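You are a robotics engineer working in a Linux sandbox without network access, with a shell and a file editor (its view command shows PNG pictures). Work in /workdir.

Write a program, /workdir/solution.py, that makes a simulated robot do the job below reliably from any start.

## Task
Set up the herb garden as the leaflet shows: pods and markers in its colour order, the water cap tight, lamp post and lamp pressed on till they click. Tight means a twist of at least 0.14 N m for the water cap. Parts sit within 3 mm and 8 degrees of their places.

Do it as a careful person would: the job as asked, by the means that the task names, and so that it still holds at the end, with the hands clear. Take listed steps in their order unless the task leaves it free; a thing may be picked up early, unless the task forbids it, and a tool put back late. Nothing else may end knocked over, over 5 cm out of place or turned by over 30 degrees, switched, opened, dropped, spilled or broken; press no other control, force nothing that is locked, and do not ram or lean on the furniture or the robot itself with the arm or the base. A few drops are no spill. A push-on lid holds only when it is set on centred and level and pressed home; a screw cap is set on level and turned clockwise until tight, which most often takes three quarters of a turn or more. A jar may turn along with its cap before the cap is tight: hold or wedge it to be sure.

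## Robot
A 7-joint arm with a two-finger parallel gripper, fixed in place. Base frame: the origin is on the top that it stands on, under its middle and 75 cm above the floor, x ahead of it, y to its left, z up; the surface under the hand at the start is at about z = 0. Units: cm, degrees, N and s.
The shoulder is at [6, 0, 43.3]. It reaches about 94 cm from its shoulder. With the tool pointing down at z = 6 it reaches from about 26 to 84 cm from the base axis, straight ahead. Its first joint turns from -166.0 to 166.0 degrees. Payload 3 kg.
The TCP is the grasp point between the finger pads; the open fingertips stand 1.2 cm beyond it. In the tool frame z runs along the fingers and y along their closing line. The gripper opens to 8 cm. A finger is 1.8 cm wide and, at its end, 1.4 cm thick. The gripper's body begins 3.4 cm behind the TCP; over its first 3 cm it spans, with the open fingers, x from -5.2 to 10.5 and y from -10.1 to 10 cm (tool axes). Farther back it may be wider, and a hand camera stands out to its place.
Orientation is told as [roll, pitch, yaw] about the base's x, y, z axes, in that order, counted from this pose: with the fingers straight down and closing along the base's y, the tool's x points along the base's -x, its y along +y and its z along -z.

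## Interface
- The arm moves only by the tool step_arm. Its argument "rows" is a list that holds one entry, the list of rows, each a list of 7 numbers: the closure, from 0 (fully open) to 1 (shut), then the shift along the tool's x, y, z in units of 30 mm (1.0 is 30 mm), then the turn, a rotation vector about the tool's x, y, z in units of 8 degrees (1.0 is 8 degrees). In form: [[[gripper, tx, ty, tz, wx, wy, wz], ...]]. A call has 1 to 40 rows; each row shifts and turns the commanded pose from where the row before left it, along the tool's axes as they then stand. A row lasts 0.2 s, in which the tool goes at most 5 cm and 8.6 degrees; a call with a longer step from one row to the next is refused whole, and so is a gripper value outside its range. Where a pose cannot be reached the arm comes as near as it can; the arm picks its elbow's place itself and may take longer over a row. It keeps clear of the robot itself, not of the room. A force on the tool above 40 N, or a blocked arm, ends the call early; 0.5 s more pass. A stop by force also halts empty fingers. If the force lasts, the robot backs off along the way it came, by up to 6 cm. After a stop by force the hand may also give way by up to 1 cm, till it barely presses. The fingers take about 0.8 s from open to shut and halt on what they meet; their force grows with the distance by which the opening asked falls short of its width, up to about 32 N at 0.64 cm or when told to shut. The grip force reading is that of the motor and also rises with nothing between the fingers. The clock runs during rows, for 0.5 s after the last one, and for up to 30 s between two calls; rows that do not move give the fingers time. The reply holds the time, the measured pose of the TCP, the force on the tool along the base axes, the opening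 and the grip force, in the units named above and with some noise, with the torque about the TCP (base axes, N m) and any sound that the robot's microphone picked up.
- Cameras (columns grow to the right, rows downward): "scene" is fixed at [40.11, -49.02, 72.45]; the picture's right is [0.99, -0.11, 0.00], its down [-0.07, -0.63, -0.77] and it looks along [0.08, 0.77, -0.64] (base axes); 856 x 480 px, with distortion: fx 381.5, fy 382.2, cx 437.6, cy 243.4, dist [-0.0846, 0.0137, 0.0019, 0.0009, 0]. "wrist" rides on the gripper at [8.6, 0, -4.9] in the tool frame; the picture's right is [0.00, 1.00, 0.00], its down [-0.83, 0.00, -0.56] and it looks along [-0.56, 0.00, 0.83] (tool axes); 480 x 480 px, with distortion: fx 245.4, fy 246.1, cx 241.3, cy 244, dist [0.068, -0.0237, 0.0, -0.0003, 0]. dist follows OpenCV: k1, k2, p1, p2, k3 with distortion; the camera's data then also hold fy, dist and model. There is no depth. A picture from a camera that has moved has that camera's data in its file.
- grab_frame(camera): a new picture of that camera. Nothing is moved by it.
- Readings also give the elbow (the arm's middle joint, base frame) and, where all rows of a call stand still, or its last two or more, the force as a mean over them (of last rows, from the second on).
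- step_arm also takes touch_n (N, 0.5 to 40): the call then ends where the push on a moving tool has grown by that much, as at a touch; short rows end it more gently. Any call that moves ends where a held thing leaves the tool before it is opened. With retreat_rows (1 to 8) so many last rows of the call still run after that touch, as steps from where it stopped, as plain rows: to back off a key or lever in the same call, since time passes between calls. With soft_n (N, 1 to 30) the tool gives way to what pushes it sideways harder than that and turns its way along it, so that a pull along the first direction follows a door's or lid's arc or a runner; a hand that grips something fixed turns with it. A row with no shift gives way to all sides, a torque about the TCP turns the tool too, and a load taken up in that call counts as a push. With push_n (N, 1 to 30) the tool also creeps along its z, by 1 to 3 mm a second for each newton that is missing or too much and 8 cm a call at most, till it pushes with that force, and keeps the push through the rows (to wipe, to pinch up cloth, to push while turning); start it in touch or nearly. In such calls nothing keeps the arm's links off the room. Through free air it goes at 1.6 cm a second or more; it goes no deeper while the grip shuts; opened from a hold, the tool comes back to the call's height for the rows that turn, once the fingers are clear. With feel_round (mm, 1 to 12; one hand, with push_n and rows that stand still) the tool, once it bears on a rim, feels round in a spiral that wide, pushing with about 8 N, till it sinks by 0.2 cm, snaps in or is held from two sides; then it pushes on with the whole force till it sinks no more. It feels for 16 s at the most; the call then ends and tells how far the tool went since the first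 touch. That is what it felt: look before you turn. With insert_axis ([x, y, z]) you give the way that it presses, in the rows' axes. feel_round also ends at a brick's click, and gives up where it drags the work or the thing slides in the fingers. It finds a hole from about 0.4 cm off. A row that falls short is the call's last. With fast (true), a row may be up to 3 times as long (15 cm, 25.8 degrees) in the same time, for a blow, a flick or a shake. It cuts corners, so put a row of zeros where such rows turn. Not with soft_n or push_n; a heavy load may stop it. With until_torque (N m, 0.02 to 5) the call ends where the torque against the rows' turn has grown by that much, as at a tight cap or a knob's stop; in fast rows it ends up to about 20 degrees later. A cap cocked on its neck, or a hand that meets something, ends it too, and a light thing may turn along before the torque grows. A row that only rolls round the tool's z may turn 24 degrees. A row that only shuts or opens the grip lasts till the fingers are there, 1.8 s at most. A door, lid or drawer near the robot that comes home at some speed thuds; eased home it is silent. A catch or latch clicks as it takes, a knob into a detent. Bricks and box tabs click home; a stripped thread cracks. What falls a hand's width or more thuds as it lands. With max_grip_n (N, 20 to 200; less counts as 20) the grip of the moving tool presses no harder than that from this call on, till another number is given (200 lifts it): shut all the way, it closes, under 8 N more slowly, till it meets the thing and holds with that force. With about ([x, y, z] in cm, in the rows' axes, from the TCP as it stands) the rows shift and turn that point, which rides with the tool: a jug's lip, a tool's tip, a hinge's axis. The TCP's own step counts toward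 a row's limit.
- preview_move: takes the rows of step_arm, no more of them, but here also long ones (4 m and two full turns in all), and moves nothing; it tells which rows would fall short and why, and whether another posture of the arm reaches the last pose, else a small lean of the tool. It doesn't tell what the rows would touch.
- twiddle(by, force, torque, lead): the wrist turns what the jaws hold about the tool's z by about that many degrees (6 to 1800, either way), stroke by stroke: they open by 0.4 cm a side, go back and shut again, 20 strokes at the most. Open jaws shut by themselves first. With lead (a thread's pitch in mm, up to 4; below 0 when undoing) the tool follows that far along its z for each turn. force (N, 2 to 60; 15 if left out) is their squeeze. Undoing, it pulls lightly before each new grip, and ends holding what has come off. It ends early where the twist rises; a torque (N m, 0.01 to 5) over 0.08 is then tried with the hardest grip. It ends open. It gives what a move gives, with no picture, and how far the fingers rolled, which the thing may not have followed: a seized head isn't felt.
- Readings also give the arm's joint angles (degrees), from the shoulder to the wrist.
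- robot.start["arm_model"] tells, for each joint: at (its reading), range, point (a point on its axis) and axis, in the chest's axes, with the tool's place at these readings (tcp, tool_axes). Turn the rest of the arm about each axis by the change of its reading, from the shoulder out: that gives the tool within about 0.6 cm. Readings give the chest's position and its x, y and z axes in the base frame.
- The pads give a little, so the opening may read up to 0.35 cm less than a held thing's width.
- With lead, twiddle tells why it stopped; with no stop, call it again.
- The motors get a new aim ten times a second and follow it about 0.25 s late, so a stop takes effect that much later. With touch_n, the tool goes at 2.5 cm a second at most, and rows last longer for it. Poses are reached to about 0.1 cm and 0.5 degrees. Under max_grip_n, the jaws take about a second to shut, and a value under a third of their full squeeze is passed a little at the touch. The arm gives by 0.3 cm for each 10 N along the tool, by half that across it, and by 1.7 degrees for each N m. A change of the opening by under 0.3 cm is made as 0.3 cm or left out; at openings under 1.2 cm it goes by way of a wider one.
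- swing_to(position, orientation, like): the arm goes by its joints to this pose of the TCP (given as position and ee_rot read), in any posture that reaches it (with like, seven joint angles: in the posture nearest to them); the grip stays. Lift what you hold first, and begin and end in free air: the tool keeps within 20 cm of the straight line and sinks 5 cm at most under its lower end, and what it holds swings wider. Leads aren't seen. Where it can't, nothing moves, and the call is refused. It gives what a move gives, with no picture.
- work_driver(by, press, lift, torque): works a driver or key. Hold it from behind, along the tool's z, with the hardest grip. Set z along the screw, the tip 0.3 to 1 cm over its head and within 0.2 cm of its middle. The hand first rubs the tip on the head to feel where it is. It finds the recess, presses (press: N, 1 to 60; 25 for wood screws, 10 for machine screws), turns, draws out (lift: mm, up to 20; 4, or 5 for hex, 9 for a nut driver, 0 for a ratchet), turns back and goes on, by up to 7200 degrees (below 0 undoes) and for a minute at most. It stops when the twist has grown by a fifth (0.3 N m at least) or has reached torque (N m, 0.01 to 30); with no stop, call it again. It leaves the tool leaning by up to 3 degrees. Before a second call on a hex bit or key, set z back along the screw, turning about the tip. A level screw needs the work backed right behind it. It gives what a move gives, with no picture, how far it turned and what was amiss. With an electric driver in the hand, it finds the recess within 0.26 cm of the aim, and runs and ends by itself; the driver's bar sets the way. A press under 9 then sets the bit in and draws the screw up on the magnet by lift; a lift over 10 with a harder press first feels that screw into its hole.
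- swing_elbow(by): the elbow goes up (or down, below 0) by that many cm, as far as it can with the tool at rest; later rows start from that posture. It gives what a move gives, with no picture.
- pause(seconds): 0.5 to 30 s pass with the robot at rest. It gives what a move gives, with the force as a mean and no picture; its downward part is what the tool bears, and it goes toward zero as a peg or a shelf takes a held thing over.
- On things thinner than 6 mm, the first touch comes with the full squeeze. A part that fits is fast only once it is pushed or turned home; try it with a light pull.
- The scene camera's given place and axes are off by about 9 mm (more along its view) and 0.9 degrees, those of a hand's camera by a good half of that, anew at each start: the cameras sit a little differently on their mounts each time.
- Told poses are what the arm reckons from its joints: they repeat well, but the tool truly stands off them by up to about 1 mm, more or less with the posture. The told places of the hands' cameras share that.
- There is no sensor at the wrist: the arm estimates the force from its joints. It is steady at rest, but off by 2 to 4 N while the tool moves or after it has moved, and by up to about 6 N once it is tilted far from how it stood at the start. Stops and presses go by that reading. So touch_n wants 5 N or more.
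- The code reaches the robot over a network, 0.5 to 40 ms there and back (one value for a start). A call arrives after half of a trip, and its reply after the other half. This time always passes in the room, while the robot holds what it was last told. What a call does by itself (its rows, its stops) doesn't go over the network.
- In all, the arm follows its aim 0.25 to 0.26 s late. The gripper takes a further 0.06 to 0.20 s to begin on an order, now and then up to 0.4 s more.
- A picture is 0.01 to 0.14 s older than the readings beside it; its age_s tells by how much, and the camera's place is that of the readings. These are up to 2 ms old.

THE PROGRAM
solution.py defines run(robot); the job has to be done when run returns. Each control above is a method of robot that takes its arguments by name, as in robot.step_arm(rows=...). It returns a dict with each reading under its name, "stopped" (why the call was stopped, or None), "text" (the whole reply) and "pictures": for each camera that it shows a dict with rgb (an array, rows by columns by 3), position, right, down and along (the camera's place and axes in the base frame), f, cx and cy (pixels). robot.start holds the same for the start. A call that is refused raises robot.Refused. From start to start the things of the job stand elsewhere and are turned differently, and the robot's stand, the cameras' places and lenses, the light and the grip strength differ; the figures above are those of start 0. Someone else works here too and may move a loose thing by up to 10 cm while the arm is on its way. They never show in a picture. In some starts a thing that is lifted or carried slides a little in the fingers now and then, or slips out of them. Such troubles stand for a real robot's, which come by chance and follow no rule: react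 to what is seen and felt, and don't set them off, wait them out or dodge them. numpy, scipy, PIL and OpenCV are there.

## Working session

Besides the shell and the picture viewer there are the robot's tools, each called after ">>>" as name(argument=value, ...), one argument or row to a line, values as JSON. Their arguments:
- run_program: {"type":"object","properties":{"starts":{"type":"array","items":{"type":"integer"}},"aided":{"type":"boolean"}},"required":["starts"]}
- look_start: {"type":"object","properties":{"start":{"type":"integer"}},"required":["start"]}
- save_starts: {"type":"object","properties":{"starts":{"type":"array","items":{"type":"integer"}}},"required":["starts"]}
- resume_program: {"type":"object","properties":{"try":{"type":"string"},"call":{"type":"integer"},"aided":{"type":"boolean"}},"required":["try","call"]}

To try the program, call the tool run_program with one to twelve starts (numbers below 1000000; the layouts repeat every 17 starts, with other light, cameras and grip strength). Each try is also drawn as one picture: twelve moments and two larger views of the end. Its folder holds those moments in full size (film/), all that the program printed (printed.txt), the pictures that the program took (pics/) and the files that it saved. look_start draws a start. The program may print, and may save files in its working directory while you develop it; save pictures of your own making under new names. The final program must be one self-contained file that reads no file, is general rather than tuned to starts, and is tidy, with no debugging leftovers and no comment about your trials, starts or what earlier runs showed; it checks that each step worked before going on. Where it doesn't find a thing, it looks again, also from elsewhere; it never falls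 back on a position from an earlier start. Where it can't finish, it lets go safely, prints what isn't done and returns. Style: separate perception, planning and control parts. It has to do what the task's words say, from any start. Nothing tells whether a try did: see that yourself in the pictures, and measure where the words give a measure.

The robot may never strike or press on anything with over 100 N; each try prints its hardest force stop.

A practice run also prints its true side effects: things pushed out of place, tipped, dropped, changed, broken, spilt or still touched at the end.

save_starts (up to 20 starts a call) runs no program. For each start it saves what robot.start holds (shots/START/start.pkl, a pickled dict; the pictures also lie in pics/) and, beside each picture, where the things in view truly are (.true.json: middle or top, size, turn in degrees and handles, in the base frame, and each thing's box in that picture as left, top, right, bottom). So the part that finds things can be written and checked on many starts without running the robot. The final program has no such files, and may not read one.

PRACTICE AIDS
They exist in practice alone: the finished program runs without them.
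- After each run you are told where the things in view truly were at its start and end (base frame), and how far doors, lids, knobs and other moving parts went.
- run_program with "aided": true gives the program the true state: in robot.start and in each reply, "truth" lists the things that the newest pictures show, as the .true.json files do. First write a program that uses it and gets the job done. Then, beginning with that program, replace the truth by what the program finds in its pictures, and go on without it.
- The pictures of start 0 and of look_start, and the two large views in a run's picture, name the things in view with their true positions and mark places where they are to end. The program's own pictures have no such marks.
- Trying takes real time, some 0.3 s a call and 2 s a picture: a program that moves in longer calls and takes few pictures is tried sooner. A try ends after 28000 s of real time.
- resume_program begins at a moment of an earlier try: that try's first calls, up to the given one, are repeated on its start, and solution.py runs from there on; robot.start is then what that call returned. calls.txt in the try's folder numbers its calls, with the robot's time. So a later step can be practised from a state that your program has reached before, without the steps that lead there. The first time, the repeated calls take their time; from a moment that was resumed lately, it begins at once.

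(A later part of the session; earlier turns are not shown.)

```bash
cd /workdir && cat src/50_planning.py
```

```text
# ======================================================================================
# Planning
# ======================================================================================

HAND_MARGIN, FINGER_MARGIN, ARM_MARGIN, SWING_MARGIN = 0.3, 0.15, 1.0, 1.3
WEDGE = 10.0        # how far the hand rolls to get a finger in between two markers
JOINT_WEIGHT = np.array([1.0, 1.0, 1.0, 1.0, 0.7, 0.7, 0.4])


@dataclass
class Grasp:
    pose: Pose                  # the tool in the part's frame
    width: float
    opening: float
    merit: float = 0.0


@dataclass
class Access:
    """A way of the tool from free air down to a pose, and the postures in which the arm can go it."""
    way: list                   # in free air, just clear of the part, at the part
    postures: np.ndarray
    goal: Pose                  # the part's pose when the tool is at the way's end
    tight: np.ndarray = None    # the side of the part, if any, at which a finger has to wedge itself in


@dataclass
class Transfer:
    grasp: Grasp
    pick: Access
    place: Access
    score: float


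@functools.lru_cache(None)
def fingers(opening):
    return Cloud(finger_skin(opening), cell=1.3)


def contact_points(solid, heading):
    """Where the two pads meet a solid when they close along its y turned by heading; and the width."""
    across, along, _ = abs(about(2, heading).T @ solid.half) if not solid.round else (0, solid.half[0], 0)
    side = np.array([(x, along, z) for x in spaced(-across, across, 0.15) for z in spaced(-solid.half[2], solid.half[2], 0.1)])
    side = side @ about(2, heading).T
    return solid.pose(side), solid.pose(side * [-1, -1, 1]), 2 * along


def grip_span(side, p, R):
    """The extent of the contact that lies well inside the pad, for each TCP place p."""
    local = (side - p[:, None]) @ R
    x, z = local[..., 0], local[..., 2]
    on_pad = (abs(x) < 0.78) & (abs(z - PAD_MIDDLE) < PAD_HALF - 0.08)
    extent = [np.where(on_pad, v, -9).max(1) - np.where(on_pad, v, 9).min(1) for v in (x, z)]
    return np.where(on_pad.any(1), np.hypot(*extent), 0)


@functools.lru_cache(None)
def grasps_of(kind):
    """The ways to hold a kind of part. Round parts may be held from any side; one side is listed."""
    body = Obstacles(kind.solids)
    found = []
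    for heading, solid in itertools.product([0] if kind.round else range(0, 360, 90), [kind.solids[k] for k in kind.holds]):
        left, right, width = contact_points(solid, heading)
        top = solid.pose.p[2] + solid.half[2]
        reach = max(solid.half[0 if heading % 180 == 0 else 1] + 0.6, 1.04)
        step = 0.21 if reach < 1.1 else 0.3
        sideways = [-0.4, 0, 0.4] if kind.round else spaced(-reach, reach, step)
        heights = top + np.r_[np.arange(0.8, -0.6, -step), np.arange(-0.8, -min(3.0, 2 * solid.half[2]), -0.6)]
        p = np.array([(u, 0, h) for u in sideways for h in heights]) @ about(2, heading).T
        for pitch in kind.pitches:
            R = about(2, heading) @ about(1, pitch) @ DOWN
            span = np.minimum(grip_span(left, p, R), grip_span(right, p, R))
            off_middle = np.hypot(*(p + PAD_MIDDLE * R[:, 2])[:, :2].T)
            merit = np.minimum(span, 1.3) - 4 * np.exp(-span / 0.35) - 0.5 * off_middle - abs(pitch) / 50
            usable = np.flatnonzero(span > 0.25)
            axes = np.broadcast_to(R, (len(usable), 3, 3))
            free = body.clearance(HAND, p[usable], axes, 1.0) > 0.6
            free &= body.clearance(fingers(round(width + 0.4, 1)), p[usable], axes, 0.3) > 0.1
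            found += [Grasp(Pose(p[k], R), width, round(width + 2 * kind.spare, 1), merit[k]) for k in usable[free]]
    for side, rise in itertools.product((90, -90), (0.0, 0.5)) if kind is POD else ():
        end_to_end = Pose((PAD_MIDDLE + rise, 0, kind.height / 2), about(0, side) @ about(1, 90) @ DOWN)
        found.append(Grasp(end_to_end, kind.height, FULL_OPENING, -2 - rise))
    return found


def ease_of(obstacles, p, R, opening):
    """A score for how freely the hand stands at each pose; minus infinity where it does not fit."""
    ease = np.full(len(p), -np.inf)
    body = body_room(p, R)
    k = np.flatnonzero(body > 0)
    tips = obstacles.clearance(fingers(opening), p[k], R[k], 1.0)
    k, tips = k[tips > FINGER_MARGIN], tips[tips > FINGER_MARGIN]
    hand = obstacles.clearance(HAND, p[k], R[k], 2.5)
    ease[k] = np.where(hand > HAND_MARGIN, -6 * np.exp(-hand / 0.7) - 6 * np.exp(-tips / 0.2)
                       - 2 * np.exp(-body[k] / 0.3), -np.inf)
    return ease


def posture_cost(q):
    """Postures near joint limits, with a lying upper arm or a twisted elbow cost more."""
    return (60 * np.exp(-joint_room(q) / 8) + 0.5 * np.maximum(abs(q[:, 2]) - 45, 0) + 3 * np.maximum(q[:, 3] - 158, 0)
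            + 1.5 * np.maximum(-q[:, 1] - 25, 0) + 25 * np.exp(-(q[:, 1] / 4) ** 2))


def arm_room(obstacles, q):
    """The clearance of the arm's links from the room and from the hand's camera."""
    centres, radii = arm_balls(q)
    R, elbow, _, tcp = link_frames(q)
    camera = tcp + R[6] @ (CAMERA.p - Z)
    own = (np.linalg.norm(centres - camera[:, None], axis=2) - radii - 2.0).min(1)
    return np.minimum.reduce([(obstacles.distance(centres) - radii).min(1), own, obstacles.distance(elbow) - 8])


def bearable(q):
    return (joint_room(q) > 3) & (q[..., 1] > -60) & (abs(q[..., 2]) < 125)


def swingable(q):
    return bearable(q) & (q[..., 3] < 164.5)


def strain_of(p, R):
    """For each pose and each family of postures, the cost of the easiest one; infinite if there is none."""
    q, index = solve_postures(p, R, 6.0)
    keep = bearable(q) & (family_of(q) >= 0)
    q, index = q[keep], index[keep]
    strain = np.full((len(p), 3), np.inf)
    np.minimum.at(strain, (index, family_of(q)), posture_cost(q))
    return strain / 50


def sound_postures(obstacles, tool, step=4.0):
    q = postures(tool, step)
    q = q[swingable(q)]
    return q[arm_room(obstacles, q) > ARM_MARGIN] if len(q) else q


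def free_postures(obstacles, tool):
    """The postures in which the open hand can stand at a pose well clear of all things."""
    at = stacked([tool])
    room = min(body_room(*at)[0], *(obstacles.clearance(cloud, *at, 3.0)[0] for cloud in (HAND, fingers(FULL_OPENING))))
    return sound_postures(obstacles, tool) if room > SWING_MARGIN else np.zeros((0, 7))


def viewpoints(place, height):
    """For each of several sides, poses from which the hand's camera looks at a place; the better ones first."""
    bearing = np.degrees(np.arctan2(place[1] - SHOULDER[1], place[0] - SHOULDER[0]))
    for side in (0, 80, -80, 150, 40, -40):
        poses = []
        for rise, pitch in itertools.product((0, 5, 11, 18), (5, 25, 42)):
            R = tool_pose(place, bearing + side, pitch).R
            sight = R @ about(1, -24) @ Z
            poses.append(Pose(place + sight * (height + rise) / sight[2] - R @ CAMERA.p, R))
        yield poses


def along(way, step, turn_step):
    """The poses along a way, with no longer steps than given."""
    poses = [way[0]]
    for a, b in zip(way, way[1:]):
        shift, angle = a.gap_to(b)
        count = int(np.ceil(max(shift / step, angle / turn_step, 1e-6)))
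        poses += [a.toward(b, (k + 1) / count) for k in range(count)]
    return poses


def followers(obstacles, way):
    """The postures at a way's first pose from which the arm can follow it with little self-motion."""
    poses = along(way, 2.0, 8.0)
    first = q = sound_postures(obstacles, poses[0], 3.0)
    for pose in poses[1:]:
        every = postures(pose, 1.0)
        if not len(q) or not len(every):
            return first[:0]
        change = np.linalg.norm(every - q[:, None], axis=2)
        q = every[change.argmin(1)]
        keep = (change.min(1) < 22) & (joint_room(q) > 2.5) & (arm_room(obstacles, q) > ARM_MARGIN)
        first, q = first[keep], q[keep]
    return first


def wedge_roll(tight):
    return turn(WEDGE * np.cross(tight, Z))


def with_roll(way, tight):
    """A way down to a part, with the roll of the hand that a tight side calls for."""
    return way if tight is None else way[:-1] + [way[-1].moved(0.5 * Z).turned(wedge_roll(tight)), way[-1]]


def leading_edge(tool, opening, marker, tight):
    """The lowest point of the pad (tool frame) that goes into the gap beside a marker."""
    y = np.sign(tool.R[:, 1] @ tight) * opening / 2
    pad = np.array([(x, y, z) for x in spaced(-0.9, 0.9, 0.05) for z in spaced(PAD_MIDDLE - PAD_HALF, TIP, 0.05)])
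    local = (marker.pose.inv() * tool)(pad)
    return pad[(local[:, 2] + 99 * (abs(local[:, 0]) > MARKER.solids[1].half[0])).argmin()]


def find_access(obstacles, tool, opening, kind, part_pose, depth, family, tight):
    """A way between a pose at a part and free air, for the open hand and for the hand with the part."""
    held = tool.inv() * part_pose
    drawn = tool.moved(max(depth + 0.6, 2.0) * Z)
    itself = Obstacles([s.placed(part_pose) for s in kind.solids])
    outward = unit((tool.p - SHOULDER) * [1, 1, 0])
    at = stacked([tool])
    hand_limit = min(0.8 * obstacles.clearance(HAND, *at, 1.0)[0], 0.7)
    finger_limit = min(0.8 * obstacles.clearance(fingers(opening), *at, 1.0)[0], 0.4)
    rise = max(7.6 - (drawn.p - tool.p)[2], 2.0)
    legs = [Z, unit(Z + 0.5 * outward), unit(Z - tool.R[:, 2]), unit(Z + outward), unit(Z + 0.6 * Y), unit(Z - 0.6 * Y)]
    upright = turn_of(turn_onto(tool.R[:, 2], -Z))
    rightings = (0, 0.8) if 10 < np.linalg.norm(upright) < 35 else (0,)
    for righting, length, leg in itertools.product(rightings, (rise, rise + 4, rise / 2), legs):
        way = [drawn.moved(length * leg).turned(turn(righting * upright)), drawn, tool]
        if not (family_of(sound_postures(obstacles, way[0])) == family).any():
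            continue
        poses = along(with_roll(way, tight), 0.5, 3.0)
        p, R = stacked(poses)
        upper = along(way[:2], 0.5, 3.0)
        carried = stacked([t * held for t in upper])
        if min(itself.clearance(cloud, *stacked(upper), 0.5).min() for cloud in (HAND, fingers(opening))) < 0.2:
            continue
        hand, tips = obstacles.clearance(HAND, p, R, 2.0), obstacles.clearance(fingers(opening), p, R, 2.0)
        load = obstacles.clearance(kind.cloud, *carried, 2.0)
        body = body_room(p, R)
        if (body.min() > 0 and hand.min() > hand_limit and tips.min() > finger_limit
                and load.min() > np.clip(load[-1] - 0.05, -0.3, 0.25) and min(hand[0], tips[0], load[0], body[0]) > SWING_MARGIN):
            q = followers(obstacles, with_roll(way, tight))
            q = q[family_of(q) == family]
            if len(q):
                return Access(way, q, part_pose, tight)
    return None


class Site:
    """The poses of the tool at a part, with a score for each grasp, each family of postures and each side."""

    def __init__(self, obstacles, kind, goals, depth, grasps, banned, tight=None):
        self.obstacles, self.kind, self.depth, self.grasps, self.tight = obstacles, kind, depth, grasps, tight
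        self.part_poses, self.banned = [side for goal in goals for side in sides_of(kind, goal)], banned
        self.scores = np.zeros((len(grasps), 3, len(self.part_poses)))
        self.rated = np.zeros(len(grasps), bool)
        self.accesses = {}

    def best(self):
        return self.scores.max(2)

    def rate(self, indices):
        indices = indices[~self.rated[indices]]
        self.rated[indices] = True
        openings = np.array([self.grasps[k].opening for k in indices])
        sp, sR = stacked(self.part_poses)
        for opening in set(openings):
            ks = indices[openings == opening]
            gp, gR = stacked([self.grasps[k].pose for k in ks])
            p, R = np.einsum('sij,gj->gsi', sR, gp) + sp, sR[None] @ gR[:, None]
            p, R = p.reshape(-1, 3), R.reshape(-1, 3, 3)
            ease = ease_of(self.obstacles, p, R, opening)
            if self.tight is not None:
                ease = np.minimum(ease, ease_of(self.obstacles, p + 0.5 * Z, wedge_roll(self.tight) @ R, opening))
            scores = np.repeat((ease - awkwardness(p, R, self.banned))[:, None], 3, 1)
            fit = np.isfinite(scores[:, 0])
            scores[fit] -= strain_of(p[fit] + max(self.depth + 2.0, 5.0) * Z, R[fit])
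            self.scores[ks] = scores.reshape(len(ks), -1, 3).transpose(0, 2, 1)

    def access(self, k, family):
        """The access for a grasp from its best side; if there is none, that side and its like are marked down."""
        side = self.scores[k, family].argmax()
        if (k, family, side) not in self.accesses:
            grasp, pose = self.grasps[k], self.part_poses[side]
            self.accesses[k, family, side] = find_access(self.obstacles, pose * grasp.pose, grasp.opening,
                                                         self.kind, pose, self.depth, family, self.tight)
        if self.accesses[k, family, side] is None:
            alike = [j for j, g in enumerate(self.grasps) if np.array_equal(g.pose.R, self.grasps[k].pose.R)]
            self.scores[alike, family, side] -= 1.0
            self.scores[k, family, side] = -np.inf
        return self.accesses[k, family, side]


def awkwardness(p, R, banned):
    """The arm is most at ease with the camera toward its base, and away from poses that it has failed at."""
    inward = unit((SHOULDER - p) * [1, 1, 0])
    near = [(np.linalg.norm(p - t.p, axis=1) < 2) & ((R * t.R).sum((1, 2)) > 2.95) for t in banned]
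    return 0.3 * (1 - (R[:, :, 0] * inward).sum(1)) + 3 * np.sum(near, axis=0)


def sides_of(kind, pose):
    if not kind.round:
        return [pose]
    if pose.R[2, 2] > 0.7 or pose.R[2, 2] < -0.7:
        return [pose * Pose(R=about(2, a)) for a in range(0, 360, 10)]
    level = unit(np.cross(Z, pose.R[:, 2]))
    pose = Pose(pose.p, np.c_[np.cross(level, pose.R[:, 2]), level, pose.R[:, 2]])
    return [pose * Pose(R=about(2, a + b)) for a in (0, 180) for b in (0, -10, 10)]


def plan_transfer(scene, part, goals, lead, worst=-np.inf, banned=()):
    """The best grasp with which a part can be taken and set down at one of the goals."""
    kind, obstacles = part.kind, scene.obstacles(without=part)
    neighbours = scene.neighbours(part)
    if len(neighbours) > 1:
        return None
    tight = unit(neighbours[0].middle - part.middle) if neighbours else None
    spread = replace(scene, parts=[replace(p, pose=p.pose.moved(0.9 * tight)) if p in neighbours else p for p in scene.parts])
    grasps = [g for g in grasps_of(kind) if tight is None or abs(g.pose.R[1, 1]) > 0.9]
    merits = np.array([g.merit for g in grasps])
    poses = [part.pose * Pose(R=about(2, skew)) for skew in ((0, 5, -5) if part.racked else (0,))]
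    pick = Site(spread.obstacles(without=part), kind, poses, part.depth, grasps, banned, tight)
    place = Site(obstacles, kind, goals, lead, grasps, banned)
    failures = 0
    while failures < 60:
        by_family = merits[:, None] + pick.best() + place.best()
        totals = by_family.max(1)
        order = np.argsort(-totals)
        k = order[0]
        if totals[k] <= worst:
            break
        unrated = next((site for site in (pick, place) if not site.rated[k]), None)
        if unrated:
            hopeful = order[(totals[order] > worst) & (pick.rated[order] == (unrated is place)) & ~unrated.rated[order]]
            unrated.rate(hopeful[:max(4, 300 // len(unrated.part_poses))])
            continue
        family = by_family[k].argmax()
        way_in = pick.access(k, family)
        way_out = way_in and place.access(k, family)
        if way_out:
            return Transfer(grasps[k], way_in, way_out, totals[k])
        failures += 1
    return None


def plan_access(obstacles, kind, grasp, goals, lead, banned, family=-1):
    """The best way to one of the goals with a given grasp, if possible in the given family of postures."""
    site = Site(obstacles, kind, goals, lead, [grasp], banned)
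    site.rate(np.array([0]))
    for _ in range(30):
        scores = site.best()[0] + 4 * (np.arange(3) == family)
        if not np.isfinite(scores).any():
            break
        access = site.access(0, scores.argmax())
        if access:
            return access
    return None


def stations(scene, part, lying):
    """Where a part can be set down, upright or lying, to be taken anew; and how deep it then stands."""
    kind = part.kind
    if kind is MARKER and not any(seat.part for seat in scene.seats if seat.kind is CAP):
        return [scene.trough * Pose(NECK - 1.65 * Z, about(2, yaw)) for yaw in range(0, 360, 15)], 1.65
    if kind.holder:
        return [], 0.0
    if lying:
        turns = [about(2, yaw) @ turn(kind.tilts[1]) for yaw in range(0, 360, 45)]
    else:
        turns = [np.eye(3)] if kind.round else [about(2, yaw) for yaw in range(0, 360, 30)]
    others = Obstacles([s for s in scene.fixed() if s.pose.p[2] + s.half[2] > BOARD_TOP + 0.5]
                       + [s for other in scene.parts if other is not part for s in other.solids()])
    inner = BOARD.half[:2] - 5
    grid = np.stack(np.meshgrid(*[np.arange(-h, h, 1.5) for h in inner], [BOARD.half[2] + 2]), -1).reshape(-1, 3)
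    spots = (scene.trough * BOARD.pose)(grid)
    merit = np.minimum(others.distance(spots), 11) - 0.2 * abs(off_axis(spots) - 42) - 0.02 * np.linalg.norm(spots - part.middle, axis=1)
    goals = []
    for _ in range(2):
        spot = spots[merit.argmax()]
        merit[np.linalg.norm(spots - spot, axis=1) < 7] = -99
        for R in turns:
            skin = kind.cloud.points.reshape(-1, 3) @ R.T
            pose = Pose(np.r_[spot[:2] - (R @ Z)[:2] * kind.height / 2, BOARD_TOP - skin[:, 2].min()], R)
            ends = (scene.trough * BOARD.pose).inv()(pose.p + skin)
            if others.clearance(kind.cloud, *stacked([pose]), 2.0)[0] > 1.5 and (abs(ends[:, :2]) < BOARD.half[:2] + 3).all():
                goals.append(pose)
    return goals, 0.0


@dataclass
class Move:
    """What is to be done with a part next: it goes to its seat or, without one, to a station."""
    part: Part
    goals: list
    lead: float
    seat: Seat = None
    transfer: Transfer = None


def plan_move(scene, seats, banned):
    """The next move toward filling one of the seats."""
    def room(part):
        others = Obstacles([s for other in scene.loose() if other is not part for s in other.solids()])
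        return np.sort(others.distances(part.middle)[:, 0])[:3].clip(0, 8).sum()

    def straight(part):
        seat = next(s for s in seats if s.colour == part.colour)
        goals = [seat.pose] if part.kind.round else [facing(seat.pose, part)]
        return Move(part, goals, seat.lead, seat)

    def parking(part, lying):
        return Move(part, *stations(scene, part, lying)), -16

    parts = [part for part in scene.loose() if any((s.kind, s.colour) == (part.kind, part.colour) for s in seats)]
    parts.sort(key=lambda part: (not part.upright, -room(part)))
    in_the_way = [other for other in scene.loose() if other not in parts and other.kind.round
                  and any(np.linalg.norm(other.middle - part.middle) < 13 for part in parts)]
    in_the_way.sort(key=lambda other: min(np.linalg.norm(other.middle - part.middle) for part in parts))
    fresh = [other for other in in_the_way if not other.parkings]
    options = itertools.chain(
        ((straight(part), -6.5) for part in parts if part.upright),
        (parking(part, part.pose.R[2, 2] < -0.7) for part in parts if part.parkings < (1 if part.upright else 6)),
        ((straight(part), -25) for part in parts),
        (parking(other, lying) for other in fresh for lying in (False, True)),
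        (parking(part, True) for part in parts if part.kind.round and not part.parkings))
    for move, worst in options:
        move.transfer = move.goals and plan_transfer(scene, move.part, move.goals, move.lead, worst, banned)
        print('      option', move.part, 'seat' if move.seat else 'station', len(move.goals), move.transfer and round(move.transfer.score, 1)) #dev
        if move.transfer:
            return move
    return None


def facing(pose, part):
    """The pose of a seat, or the same turned about, such that the part shows the side that it showed at first."""
    return pose * Pose(R=about(2, 180 * part.backward))


def gentle_stops(a, b):
    """The ends of the pieces into which a swing is cut so that a load hardly sways in any."""
    share = np.linspace(0, 1, 9)[:, None]
    for count in range(1, 6):
        stops = np.linspace(a, b, count + 1)
        ups = [link_frames(s + share * (t - s))[0][6][:, 2] for s, t in zip(stops, stops[1:])]
        if all((up * unit(up[0] + share * (up[-1] - up[0]))).sum(1).min() > np.cos(np.radians(6.5)) for up in ups):
            break
    return list(stops[1:])


class Router:
    """Finds swings of the arm that keep the hand, its load and the links off all things."""

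    def __init__(self, obstacles, opening, load=None):
        self.obstacles = obstacles
        self.clouds = [HAND, fingers(opening)] + ([load] if load else [])
        self.loaded = load is not None
        self.random = np.random.default_rng(0)
        self.refused = []

    def room(self, q):
        R, _, _, p = link_frames(q)
        room = np.minimum(arm_room(self.obstacles, q), body_room(p, R[6]) + SWING_MARGIN)
        for cloud in self.clouds:
            if room.min() > 0:
                room = np.minimum(room, self.obstacles.clearance(cloud, p, R[6], 3.5))
        return room

    def is_free(self, a, b):
        """Whether the swing from a to b is short and keeps more clearance the farther it is from its ends."""
        travel = abs(b - a) @ [0.9, 0.9, 0.7, 0.7, 0.4, 0.4, 0.25]
        share = np.linspace(0, 1, int(travel / 2.0) + 3)
        q = a + share[:, None] * (b - a)
        p = link_frames(q)[3]
        if (np.linalg.norm(p - p[0] - share[:, None] * (p[-1] - p[0]), axis=1).max() > 14
                or p[:, 2].min() < min(p[0, 2], p[-1, 2]) - 3):
            return False
        if len(q) > 12 and self.room(q[3:-3:6]).min() < 0.3:
            return False
        room = self.room(q)
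        needed = np.minimum.reduce([np.full(len(q), SWING_MARGIN), room[0] - 0.2 + 0.1 * share * travel,
                                    room[-1] - 0.2 + 0.1 * (1 - share) * travel])
        return bool((room >= needed).all() and room.min() > 0)

    def via(self, a, b):
        """A random posture in free air, more or less between two others."""
        share = self.random.uniform(-0.1, 1.1)
        middle = a + np.clip(share, 0, 1) * (b - a)
        tool = tool_at(middle)
        if self.random.random() < 0.3:
            q = middle + self.random.normal(0, 15, 7)
        else:
            shift = self.random.normal(0, 3, 3) + self.random.uniform(0, 14) * Z
            shift += self.random.uniform(0, 1) * max(34 - off_axis(tool.p), 0) * unit((tool.p - SHOULDER) * [1, 1, 0])
            upright = turn(self.random.uniform(0, 0.8) * turn_of(turn_onto(tool.R[:, 2], -Z)))
            options = postures(tool.moved(shift).turned(upright), 6.0)
            options = options[swingable(options)]
            if not len(options):
                return None
            q = options[(abs(options - middle) @ JOINT_WEIGHT + posture_cost(options)).argmin()]
        sound = swingable(q) and all(abs(q - other).max() >= 8 for other in self.refused)
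        if self.loaded and family_of(a) == family_of(b) != family_of(q):
            return None
        return q if sound and self.room(q[None])[0] > 2 * SWING_MARGIN else None

    def route(self, start, goals):
        """Postures that lead from the start to one of the goals, or None."""
        for q in self.refused:
            goals = goals[abs(goals - q).max(1) >= 8]
        if not len(goals):
            return None
        goals = goals[np.argsort(abs(goals - start) @ JOINT_WEIGHT * 0.3 + posture_cost(goals))]
        distinct = [goals[0]]
        for q in goals:
            if len(distinct) < 3 and abs(q - np.array(distinct)).max(1).min() > 35:
                distinct.append(q)
        for goal in distinct:
            if self.is_free(start, goal):
                return self.stops([start, goal])
            trees = [[start]], [[goal]]
            for _ in range(70):
                q = self.via(start, goal)
                if q is None:
                    continue
                links = []
                for tree in trees:
                    near = sorted(tree, key=lambda path: abs(path[-1] - q) @ JOINT_WEIGHT + 40 * len(path))[:2]
                    links.append(next((path for path in near if self.is_free(path[-1], q)), None))
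                    if links[-1]:
                        tree.append(links[-1] + [q])
                if all(links):
                    return self.stops(links[0] + [q] + links[1][::-1])
        return None

    def stops(self, path):
        for k in range(len(path) - 2, 0, -1):
            if len(path) > 3 and self.is_free(path[k - 1], path[k + 1]):
                path = path[:k] + path[k + 1:]
        return [q for a, b in zip(path, path[1:]) for q in (gentle_stops(a, b) if self.loaded else [b])]
```

```bash
cd /workdir && cat src/70_job.py
```

```text
# ======================================================================================
# The job
# ======================================================================================

# Poses of the tool (place, yaw, pitch) to look for the trough from; and, counted from it, to look at all things from.
FIRST_LOOKS = [((38, 15, 30), 0, 30), ((38, -8, 30), 0, 30), ((38, 38, 30), 0, 30), ((46, 15, 36), 0, 20), ((34, 15, 36), 60, 25)]
SURVEY = [((2, 2, 18), -60, 25), ((4, -13, 13), 0, 15), ((-4, -34, 17), 0, 30), ((8, -34, 17), 15, 30), ((2, -20, 17), 60, 30),
          ((0, 2, 24), 30, 10), ((-10, 15, 17), 90, 15), ((-10, 22, 17), 30, 30), ((-10, 29, 17), 0, 30), ((-4, 36, 17), -15, 30)]
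GONE = 0.25         # a part in plain view that matches worse than this is not where it was
MOST_TURNS, MOST_TROUBLES = 150, 30


class Lookout:
    """Takes the hand's camera to where it is needed, and keeps the scene true to what it shows."""

    def __init__(self, pilot):
        self.pilot, self.arm, self.scene = pilot, pilot.arm, pilot.scene
        self.eye = Eye()
        self.doubts = []        # places where the scene may be wrong
        self.rounds = 0

    def look(self):
        picture = self.arm.robot.grab_frame(camera='wrist')['pictures']['wrist']
        log_picture(self, picture) #dev
        return View(self.eye, picture, self.arm.tool, self.arm.gap)

    def look_from(self, poses):
        """A view from the first of the poses that the arm gets to, in a list; empty if there is none."""
        obstacles = self.scene.obstacles()
        for goals in itertools.islice(filter(len, (free_postures(obstacles, pose) for pose in poses)), 2):
            try:
                self.pilot.travel(goals)
            except NoWay:
                continue
            self.arm.open_to(FULL_OPENING)
            return [self.look()]
        return []

    def look_round(self, place, height, count=3):
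        views = []
        for poses in viewpoints(place, height):
            views += self.look_from(poses) if len(views) < count else []
        return views

    def tour(self):
        """Views of the whole work space; each tour takes them from somewhat other places."""
        aside = 4 * (self.rounds > 0) * about(2, 140 * self.rounds) @ X
        self.rounds += 1
        return [view for p, yaw, pitch in SURVEY
                for view in self.look_from(tool_pose(self.scene.trough.p + p + aside + rise * Z, yaw, pitch) for rise in (0, 6, 12))]

    def survey(self):
        """Finds the trough, learns how the camera sits, reads the leaflet and finds the parts."""
        scene, views = self.scene, []
        for p, yaw, pitch in FIRST_LOOKS:
            views = self.look_from([tool_pose(p, yaw, pitch)])
            scene.trough = views and find_trough(views[0])
            if scene.trough:
                break
        else:
            raise Trouble('the trough was not found')
        scene.unseen = 19.0
        views += self.tour()
        scene.trough = fit_trough(views, scene.trough, Obstacles([]), (1.2, 0.8, 0.5, 0.3, 0.2, 0.1, 0.1), True)
        print('   trough', scene.trough.p, turn_of(scene.trough.R), 'mount', self.eye.mount.p, turn_of(self.eye.mount.R), match_of(TROUGH_LOOKS, scene.trough, views, Obstacles([]))) #dev
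        if match_of(TROUGH_LOOKS, scene.trough, views, Obstacles([])).share < 0.6:
            raise Trouble('the views of the trough do not agree')
        self.eye.balance = balance_of(views, scene.trough)
        order = next(filter(None, (read_leaflet(view, scene.trough) for view in self.leaflet_views(views))), None)
        if not order:
            raise Trouble('the leaflet could not be read')
        scene.steps = steps_of(scene.trough, order)
        for view in views:
            view.tints.clear()
        self.take_stock(views, AREA)
        if scene.missing():
            scene.unseen = 19.0
            self.take_stock(views + self.tour(), AREA)

    def leaflet_views(self, views):
        yield from views
        for y, x in itertools.product((-13, 0, 13), (5, 0)):
            yield from self.look_from([tool_pose(self.scene.trough((x, y, 14)), 0, 15)])

    def take_stock(self, views, area):
        """Drops the parts that are not where they were, and looks for all that are missing."""
        scene = self.scene
        scene.unseen = 0.0
        self.track(views)
        for part in scene.loose():
            if self.is_gone(part, views):
                scene.remove(part)
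        search = scene.missing() and Search(views, area)
        for kind, colour, count in scene.missing():
            count -= sum(self.claim(seat, views) for seat in scene.seats if (seat.kind, seat.colour) == (kind, colour) and not seat.part)
            for part in search.find(kind, colour, count, scene) if count > 0 else []:
                scene.add(part)
                print('      found', part, part.middle, 'axis', part.pose.R[:, 2], 'yaw %.0f' % turn_of(part.pose.R)[2], part.depth, part.sure) #dev
        print('   missing', [(k.name, c, n) for k, c, n in scene.missing()]) #dev

    def track(self, views):
        """Follows the trough, which slides a little whenever something is pushed into it. Returns the change."""
        parts, old = self.scene.parts + ([self.pilot.held_part()] if self.pilot.hold else []), self.scene.trough
        pose, match = track_trough(views, old, Obstacles([s for part in parts for s in part.solids()]))
        print('      track', (pose.p - old.p)[:2], turn_of(pose.R)[2], '%.2f %.0f' % (match.share, match.visible)) #dev
        if match.visible > PLAIN and match.share > 0.7:
            self.scene.move_trough(pose)
        return self.scene.trough * old.inv()

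    def claim(self, seat, views):
        """Whether the views show a part in the seat; it is then taken into the scene."""
        if not seat.tried:
            return False
        part, match = fit_part(seat.filled(), views, self.scene.obstacles(), FINE, (0.2, 0.2, 0.3, 0, 0, 0))
        print('      claim', part, part.pose.p - seat.pose.p, match) #dev
        if match.share > 0.45 and np.linalg.norm(part.pose.p - seat.pose.p) < 0.5:
            seat.part = seat.filled()
            self.scene.parts.append(seat.part)
        return seat.part is not None

    def is_gone(self, part, views):
        _, match = fit_part(part, views, self.scene.obstacles(part), FINE[1:])
        if match.visible > 2 * PLAIN and match.share < 0.4: print('      weak', part, part.middle, match) #dev
        return match.visible > 2 * PLAIN and match.share < GONE and not match.views

    def lose(self, part, why):
        self.scene.remove(part)
        self.doubts.append(part.middle)
        raise Trouble(f'the {part} {why}')

    def study(self, place):
        """Looks closely at a place from several sides and puts the scene right there."""
        views = self.look_round(place, 21)
        for part in self.scene.loose():
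            if not part.sure and np.linalg.norm(part.middle - place) < 7:
                self.scene.remove(part)
        known = list(self.scene.parts)
        self.take_stock(views, np.clip(place[:2, None] + [-20, 20], AREA[:, :1], AREA[:, 1:]))
        for part in self.scene.parts:
            part.sure |= part not in known and np.linalg.norm(part.middle - place) < 7

    def check_round(self, part, view):
        """Makes sure that the loose things round a part are still where they were."""
        for other in self.scene.loose():
            if other is not part and np.linalg.norm(other.middle - part.middle) < 20 and self.is_gone(other, [view]):
                self.lose(other, 'is no longer where it was')

    def locate(self, part, views):
        """Updates the pose of a part from close views, of which the last is new. Returns the change."""
        things = self.scene.obstacles(part)
        fitted, match = refit(part, views, things)
        latest = match_of(part.looks, fitted.pose, views[-1:], things, floor_of(part))
        print('      locate', part, fitted.middle - part.middle, turn_of(fitted.pose.R @ part.pose.R.T), '%.2f %.0f / %.2f %.0f' % (match.share, match.visible, latest.share, latest.visible)) #dev
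        if latest.visible > PLAIN and latest.share < GONE:
            self.lose(part, 'is no longer where it was')
        if match.visible < PLAIN or match.share < 0.45:
            return Pose()
        change, (shift, angle) = fitted.pose * part.pose.inv(), part.pose.gap_to(fitted.pose)
        part.pose = fitted.pose
        if shift > 0.7 or angle > 8:
            raise Trouble(f'the {part} stands otherwise than thought')
        return change

    def check_held(self, view):
        """Puts the hold right if the part has slid in the fingers."""
        hold = self.pilot.hold
        slid = fit_held(self.pilot.held_part(), view, self.scene.obstacles())
        if slid:
            hold.pose = self.arm.tool.inv() * slid.pose
            hold.grasp = replace(hold.grasp, pose=hold.pose.inv())

    def check_seated(self, seat):
        """Makes sure that a part that has been let go is in its seat."""
        views = [self.look()]
        self.track(views)
        part, match = fit_part(seat.part, views, self.scene.obstacles(seat.part), FINE, (0.3, 0.3, 0.1, 0, 0, 0))
        print('      seated', part, part.pose.p - seat.pose.p, '%.2f %.0f' % (match.share, match.visible)) #dev
        if match.visible > PLAIN and match.share < GONE:
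            self.lose(seat.part, 'is not seen in its place')

    def measure_post(self, post):
        """The pose of the mounted post, with its lean."""
        views = self.look_round(post.pose(15 * Z), 15, 2)
        fitted, match = fit_part(post, views, self.scene.obstacles(post), FINE, (0.1, 0.1, 0.05, 0.7, 0.7, 1.5), Pose(post.pose(post.depth * Z)))
        print('      post top', fitted.pose(16.8 * Z), 'was', post.pose(16.8 * Z), turn_of(fitted.pose.R), match) #dev
        return fitted.pose if match.share > 0.45 else post.pose

    def inspect(self):
        """Whether all parts are seen in their seats."""
        views = [view for y in (-11, 9) for view in self.look_round(self.scene.trough((-2, y, 3)), 24, 1)]
        self.track(views)
        for seat in self.scene.seats:
            print('      inspect', seat.part, (lambda f: (f[0].pose.p - seat.pose.p, '%.2f %.0f' % (f[1].share, f[1].visible)))(fit_part(seat.part, views, self.scene.obstacles(seat.part), FINE, (0.3, 0.3, 0.3, 0, 0, 0)))) #dev
            if self.is_gone(seat.part, views):
                self.lose(seat.part, 'is not seen in its place')
        return True


class Gardener:
    """Does the leaflet's steps in their order, and gets over what goes wrong on the way."""

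    def __init__(self, robot):
        self.arm, self.scene = Arm(robot), Scene()
        self.pilot = Pilot(self.arm, self.scene)
        self.lookout = Lookout(self.pilot)
        self.banned = []        # poses of the tool that did not work
        self.finished = False

    def work(self):
        troubles = 0
        for _ in range(MOST_TURNS):
            try:
                self.advance()
            except (Trouble, self.arm.robot.Refused) as trouble:
                print(f'{self.arm.reply["time_s"]:.0f} s: {trouble}')
                troubles += 1
                if isinstance(trouble, NoWay):
                    self.banned.append(trouble.pose)
                if isinstance(trouble, Slip):
                    self.lookout.doubts.append(np.r_[self.arm.tool.p[:2], 4.0])
            if self.finished or troubles > MOST_TROUBLES:
                break

    def advance(self):
        """Does the next thing that is due."""
        scene = self.scene
        step = next((step for step in scene.steps if not all(seat.part and seat.fast for seat in step)), [])
        seats = [seat for seat in step if not seat.part]
        wanted = [part for part in scene.loose() if any((s.kind, s.colour) == (part.kind, part.colour) for s in seats)]
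        unsure = [part for part in wanted if not part.sure]
        if self.pilot.way_out:
            self.pilot.withdraw()
        elif self.pilot.hold:
            self.put_down()
        elif not scene.steps:
            self.lookout.survey()
        elif self.lookout.doubts:
            self.lookout.study(self.lookout.doubts.pop())
        elif not step:
            self.finished = self.lookout.inspect()
        elif not seats:
            self.fasten(step[0])
        elif len(wanted) < len(seats):
            self.lookout.take_stock(self.lookout.tour(), AREA)
            if any(kind is seats[0].kind for kind, _, _ in scene.missing()):
                raise Trouble(f'a {seats[0].kind.name} is not to be seen')
        elif unsure and len(unsure) == len(wanted) or any(not part.upright and part.middle[2] > 6 for part in unsure):
            self.lookout.study(unsure[0].middle)
        else:
            move = plan_move(scene, seats, self.banned)
            if not move:
                for part in wanted:
                    part.sure = False
                raise Trouble(f'no way was found to take a {seats[0].kind.name}')
            tell_move(self, move) #dev
            if not move.part.sure:
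                return self.lookout.study(move.part.middle)
            self.take(move.part, move.transfer)
            self.bring(move)

    def reach_for(self, part, access, opening):
        """Brings the open fingers down to a part, looking at it on the way."""
        pilot, lookout = self.pilot, self.lookout
        if part.kind.round:
            part.pose = access.goal
        pilot.approach(access, opening)
        views = [lookout.look()]
        change = lookout.locate(part, views)
        lookout.check_round(part, views[0])
        way = [access.way[0]] + [change * pose for pose in access.way[1:]]
        try:
            pilot.descend(way)
            change = lookout.locate(part, views + [lookout.look()])
            if access.tight is None:
                pilot.reach(change * way[2])
            else:
                pilot.wedge_in(change * way[2], opening, part, access.tight)
        except Trouble:
            self.banned.append(way[2])
            raise

    def take(self, part, transfer):
        self.reach_for(part, transfer.pick, transfer.grasp.opening)
        try:
            self.pilot.grip(part, transfer.grasp)
        except Trouble as trouble:
            self.lookout.lose(part, f'was missed: {trouble}')
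        self.scene.remove(part)
        self.pilot.withdraw()

    def access_to(self, goals, lead):
        hold = self.pilot.hold
        return plan_access(self.scene.obstacles(), hold.part.kind, hold.grasp, goals, lead, self.banned, family_of(self.arm.q))

    def carry_over(self, access):
        """Carries the held part to just above its goal, and returns the goal as it is seen from there;
        None if the part has slid so far in the fingers that the way has to be planned anew."""
        pilot, lookout = self.pilot, self.lookout
        pilot.approach(access)
        view = lookout.look()
        lookout.check_held(view)
        goal = lookout.track([view]) * access.goal
        change = goal * pilot.hold.pose.inv() * access.way[2].inv()
        if np.linalg.norm(turn_of(change.R)) > 3:
            return None
        pilot.descend([access.way[0]] + [change * pose for pose in access.way[1:]], pilot.hold.pose.p)
        return goal

    def insert(self, goal, lead):
        """Lowers the held part into its place; False if it stays on top."""
        pilot = self.pilot
        height = pilot.lower(goal, lead)
        print('      lowered %.2f of %.2f' % (height, lead)) #dev
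        if lead and height > 0.3:
            height = pilot.feel_in(goal, 5)
            print('      felt %.2f' % height, 'off', pilot.held_part().pose.p - goal.p) #dev
        return not lead or height < max(0.35, (0.2 if pilot.hold.part.kind is DOME else 0.45) * lead)

    def bring(self, move):
        """Takes the held part to its goal and lets it go there."""
        pilot, clicks = self.pilot, self.arm.clicks
        goals = [self.scene.trough.inv() * goal for goal in move.goals]
        for attempt in range(4):
            access = self.access_to([self.scene.trough * goal for goal in goals], move.lead)
            access = access or (None if attempt else move.transfer.place)
            try:
                goal = access and self.carry_over(access)
                if goal:
                    if move.seat:
                        move.seat.tried = True
                    if self.insert(goal, move.lead):
                        break
                    self.banned += access.way[2:] * (attempt > 0)
                    pilot.withdraw()
            except NoWay as trouble:
                self.banned.append(trouble.pose)
        else:
            raise Trouble(f'the {move.part} did not go in')
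        part = self.leave(goal, move.lead)
        if move.seat:
            move.seat.part = part
            move.seat.fast |= part.kind is not CAP and self.arm.clicks > clicks
        pilot.withdraw()
        if move.seat:
            self.lookout.check_seated(move.seat)

    def leave(self, goal, lead):
        """Lets the held part go, and takes it into the scene."""
        part = self.pilot.let_go()
        part = replace(part, pose=goal, depth=lead, parkings=part.parkings + 1, sure=bool(lead) or part.upright and part.kind is not DOME)
        self.scene.parts.append(part)
        return part

    def put_down(self):
        """Sets the held part down on a free spot or at a station."""
        part = self.pilot.held_part()
        for lying in (not part.upright, part.upright):
            goals, lead = stations(self.scene, part, lying)
            access = goals and self.access_to(goals, lead)
            goal = access and self.carry_over(access)
            if goal:
                self.insert(goal, lead)
                self.leave(goal, lead).sure = bool(lead)
                return
        raise Trouble(f'there is no place to put the {part} down')

    def fasten(self, seat):
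        """Screws the cap tight, or presses the post or the lamp on till it clicks."""
        part, kind = seat.part, seat.kind
        if kind is CAP:
            grasp = Grasp(Pose((kind.height + 0.15) * Z, DOWN), 3.6, 5.0)
            goals = [part.pose]
        else:
            grasp = Grasp(Pose((kind.height + TIP) * Z, DOWN), 0.0, 0.0)
            goals = [part.pose * Pose(R=about(2, yaw)) for yaw in (0, 90, 180, 270)]
        access = plan_access(self.scene.obstacles(part), kind, grasp, goals, 0.0, self.banned)
        if not access:
            raise Trouble(f'no way was found to the top of the {part}')
        tell_access(self, access) #dev
        if kind is CAP:
            self.reach_for(part, access, grasp.opening)
            turned = self.pilot.screw()
            print('      turned', turned) #dev
            seat.fast = turned > 0
            self.arm.open_to(grasp.opening + 0.5)
        else:
            self.pilot.approach(access, grasp.opening)
            self.pilot.descend(access.way)
            seat.fast = self.pilot.press(2.0)
        self.pilot.withdraw()
        if not seat.fast:
            raise Trouble(f'the {part} is not fast yet')
        self.lookout.check_seated(seat)
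        if kind is POST:
            part.pose = self.lookout.measure_post(part)
            self.scene.steps[-1][0].pose = part.pose * LAMP_ON_POST

    def finish(self):
        """Lets go of what is still held, takes the hand clear and tells what is not done."""
        for _ in range(4):
            try:
                if self.pilot.way_out:
                    self.pilot.withdraw()
                elif self.pilot.hold:
                    self.put_down()
            except (Trouble, self.arm.robot.Refused) as trouble:
                print(trouble)
        undone = [seat for seat in self.scene.seats if not (seat.part and seat.fast)]
        if self.finished:
            print('The herb garden is set up.')
        elif not self.scene.steps:
            print('Not done: nothing has been set up.')
        else:
            print('Not done:', ', '.join(str(seat.filled()) for seat in undone) or 'the last check')


def run(robot):
    gardener = Gardener(robot)
    gardener.work()
    gardener.finish()
```

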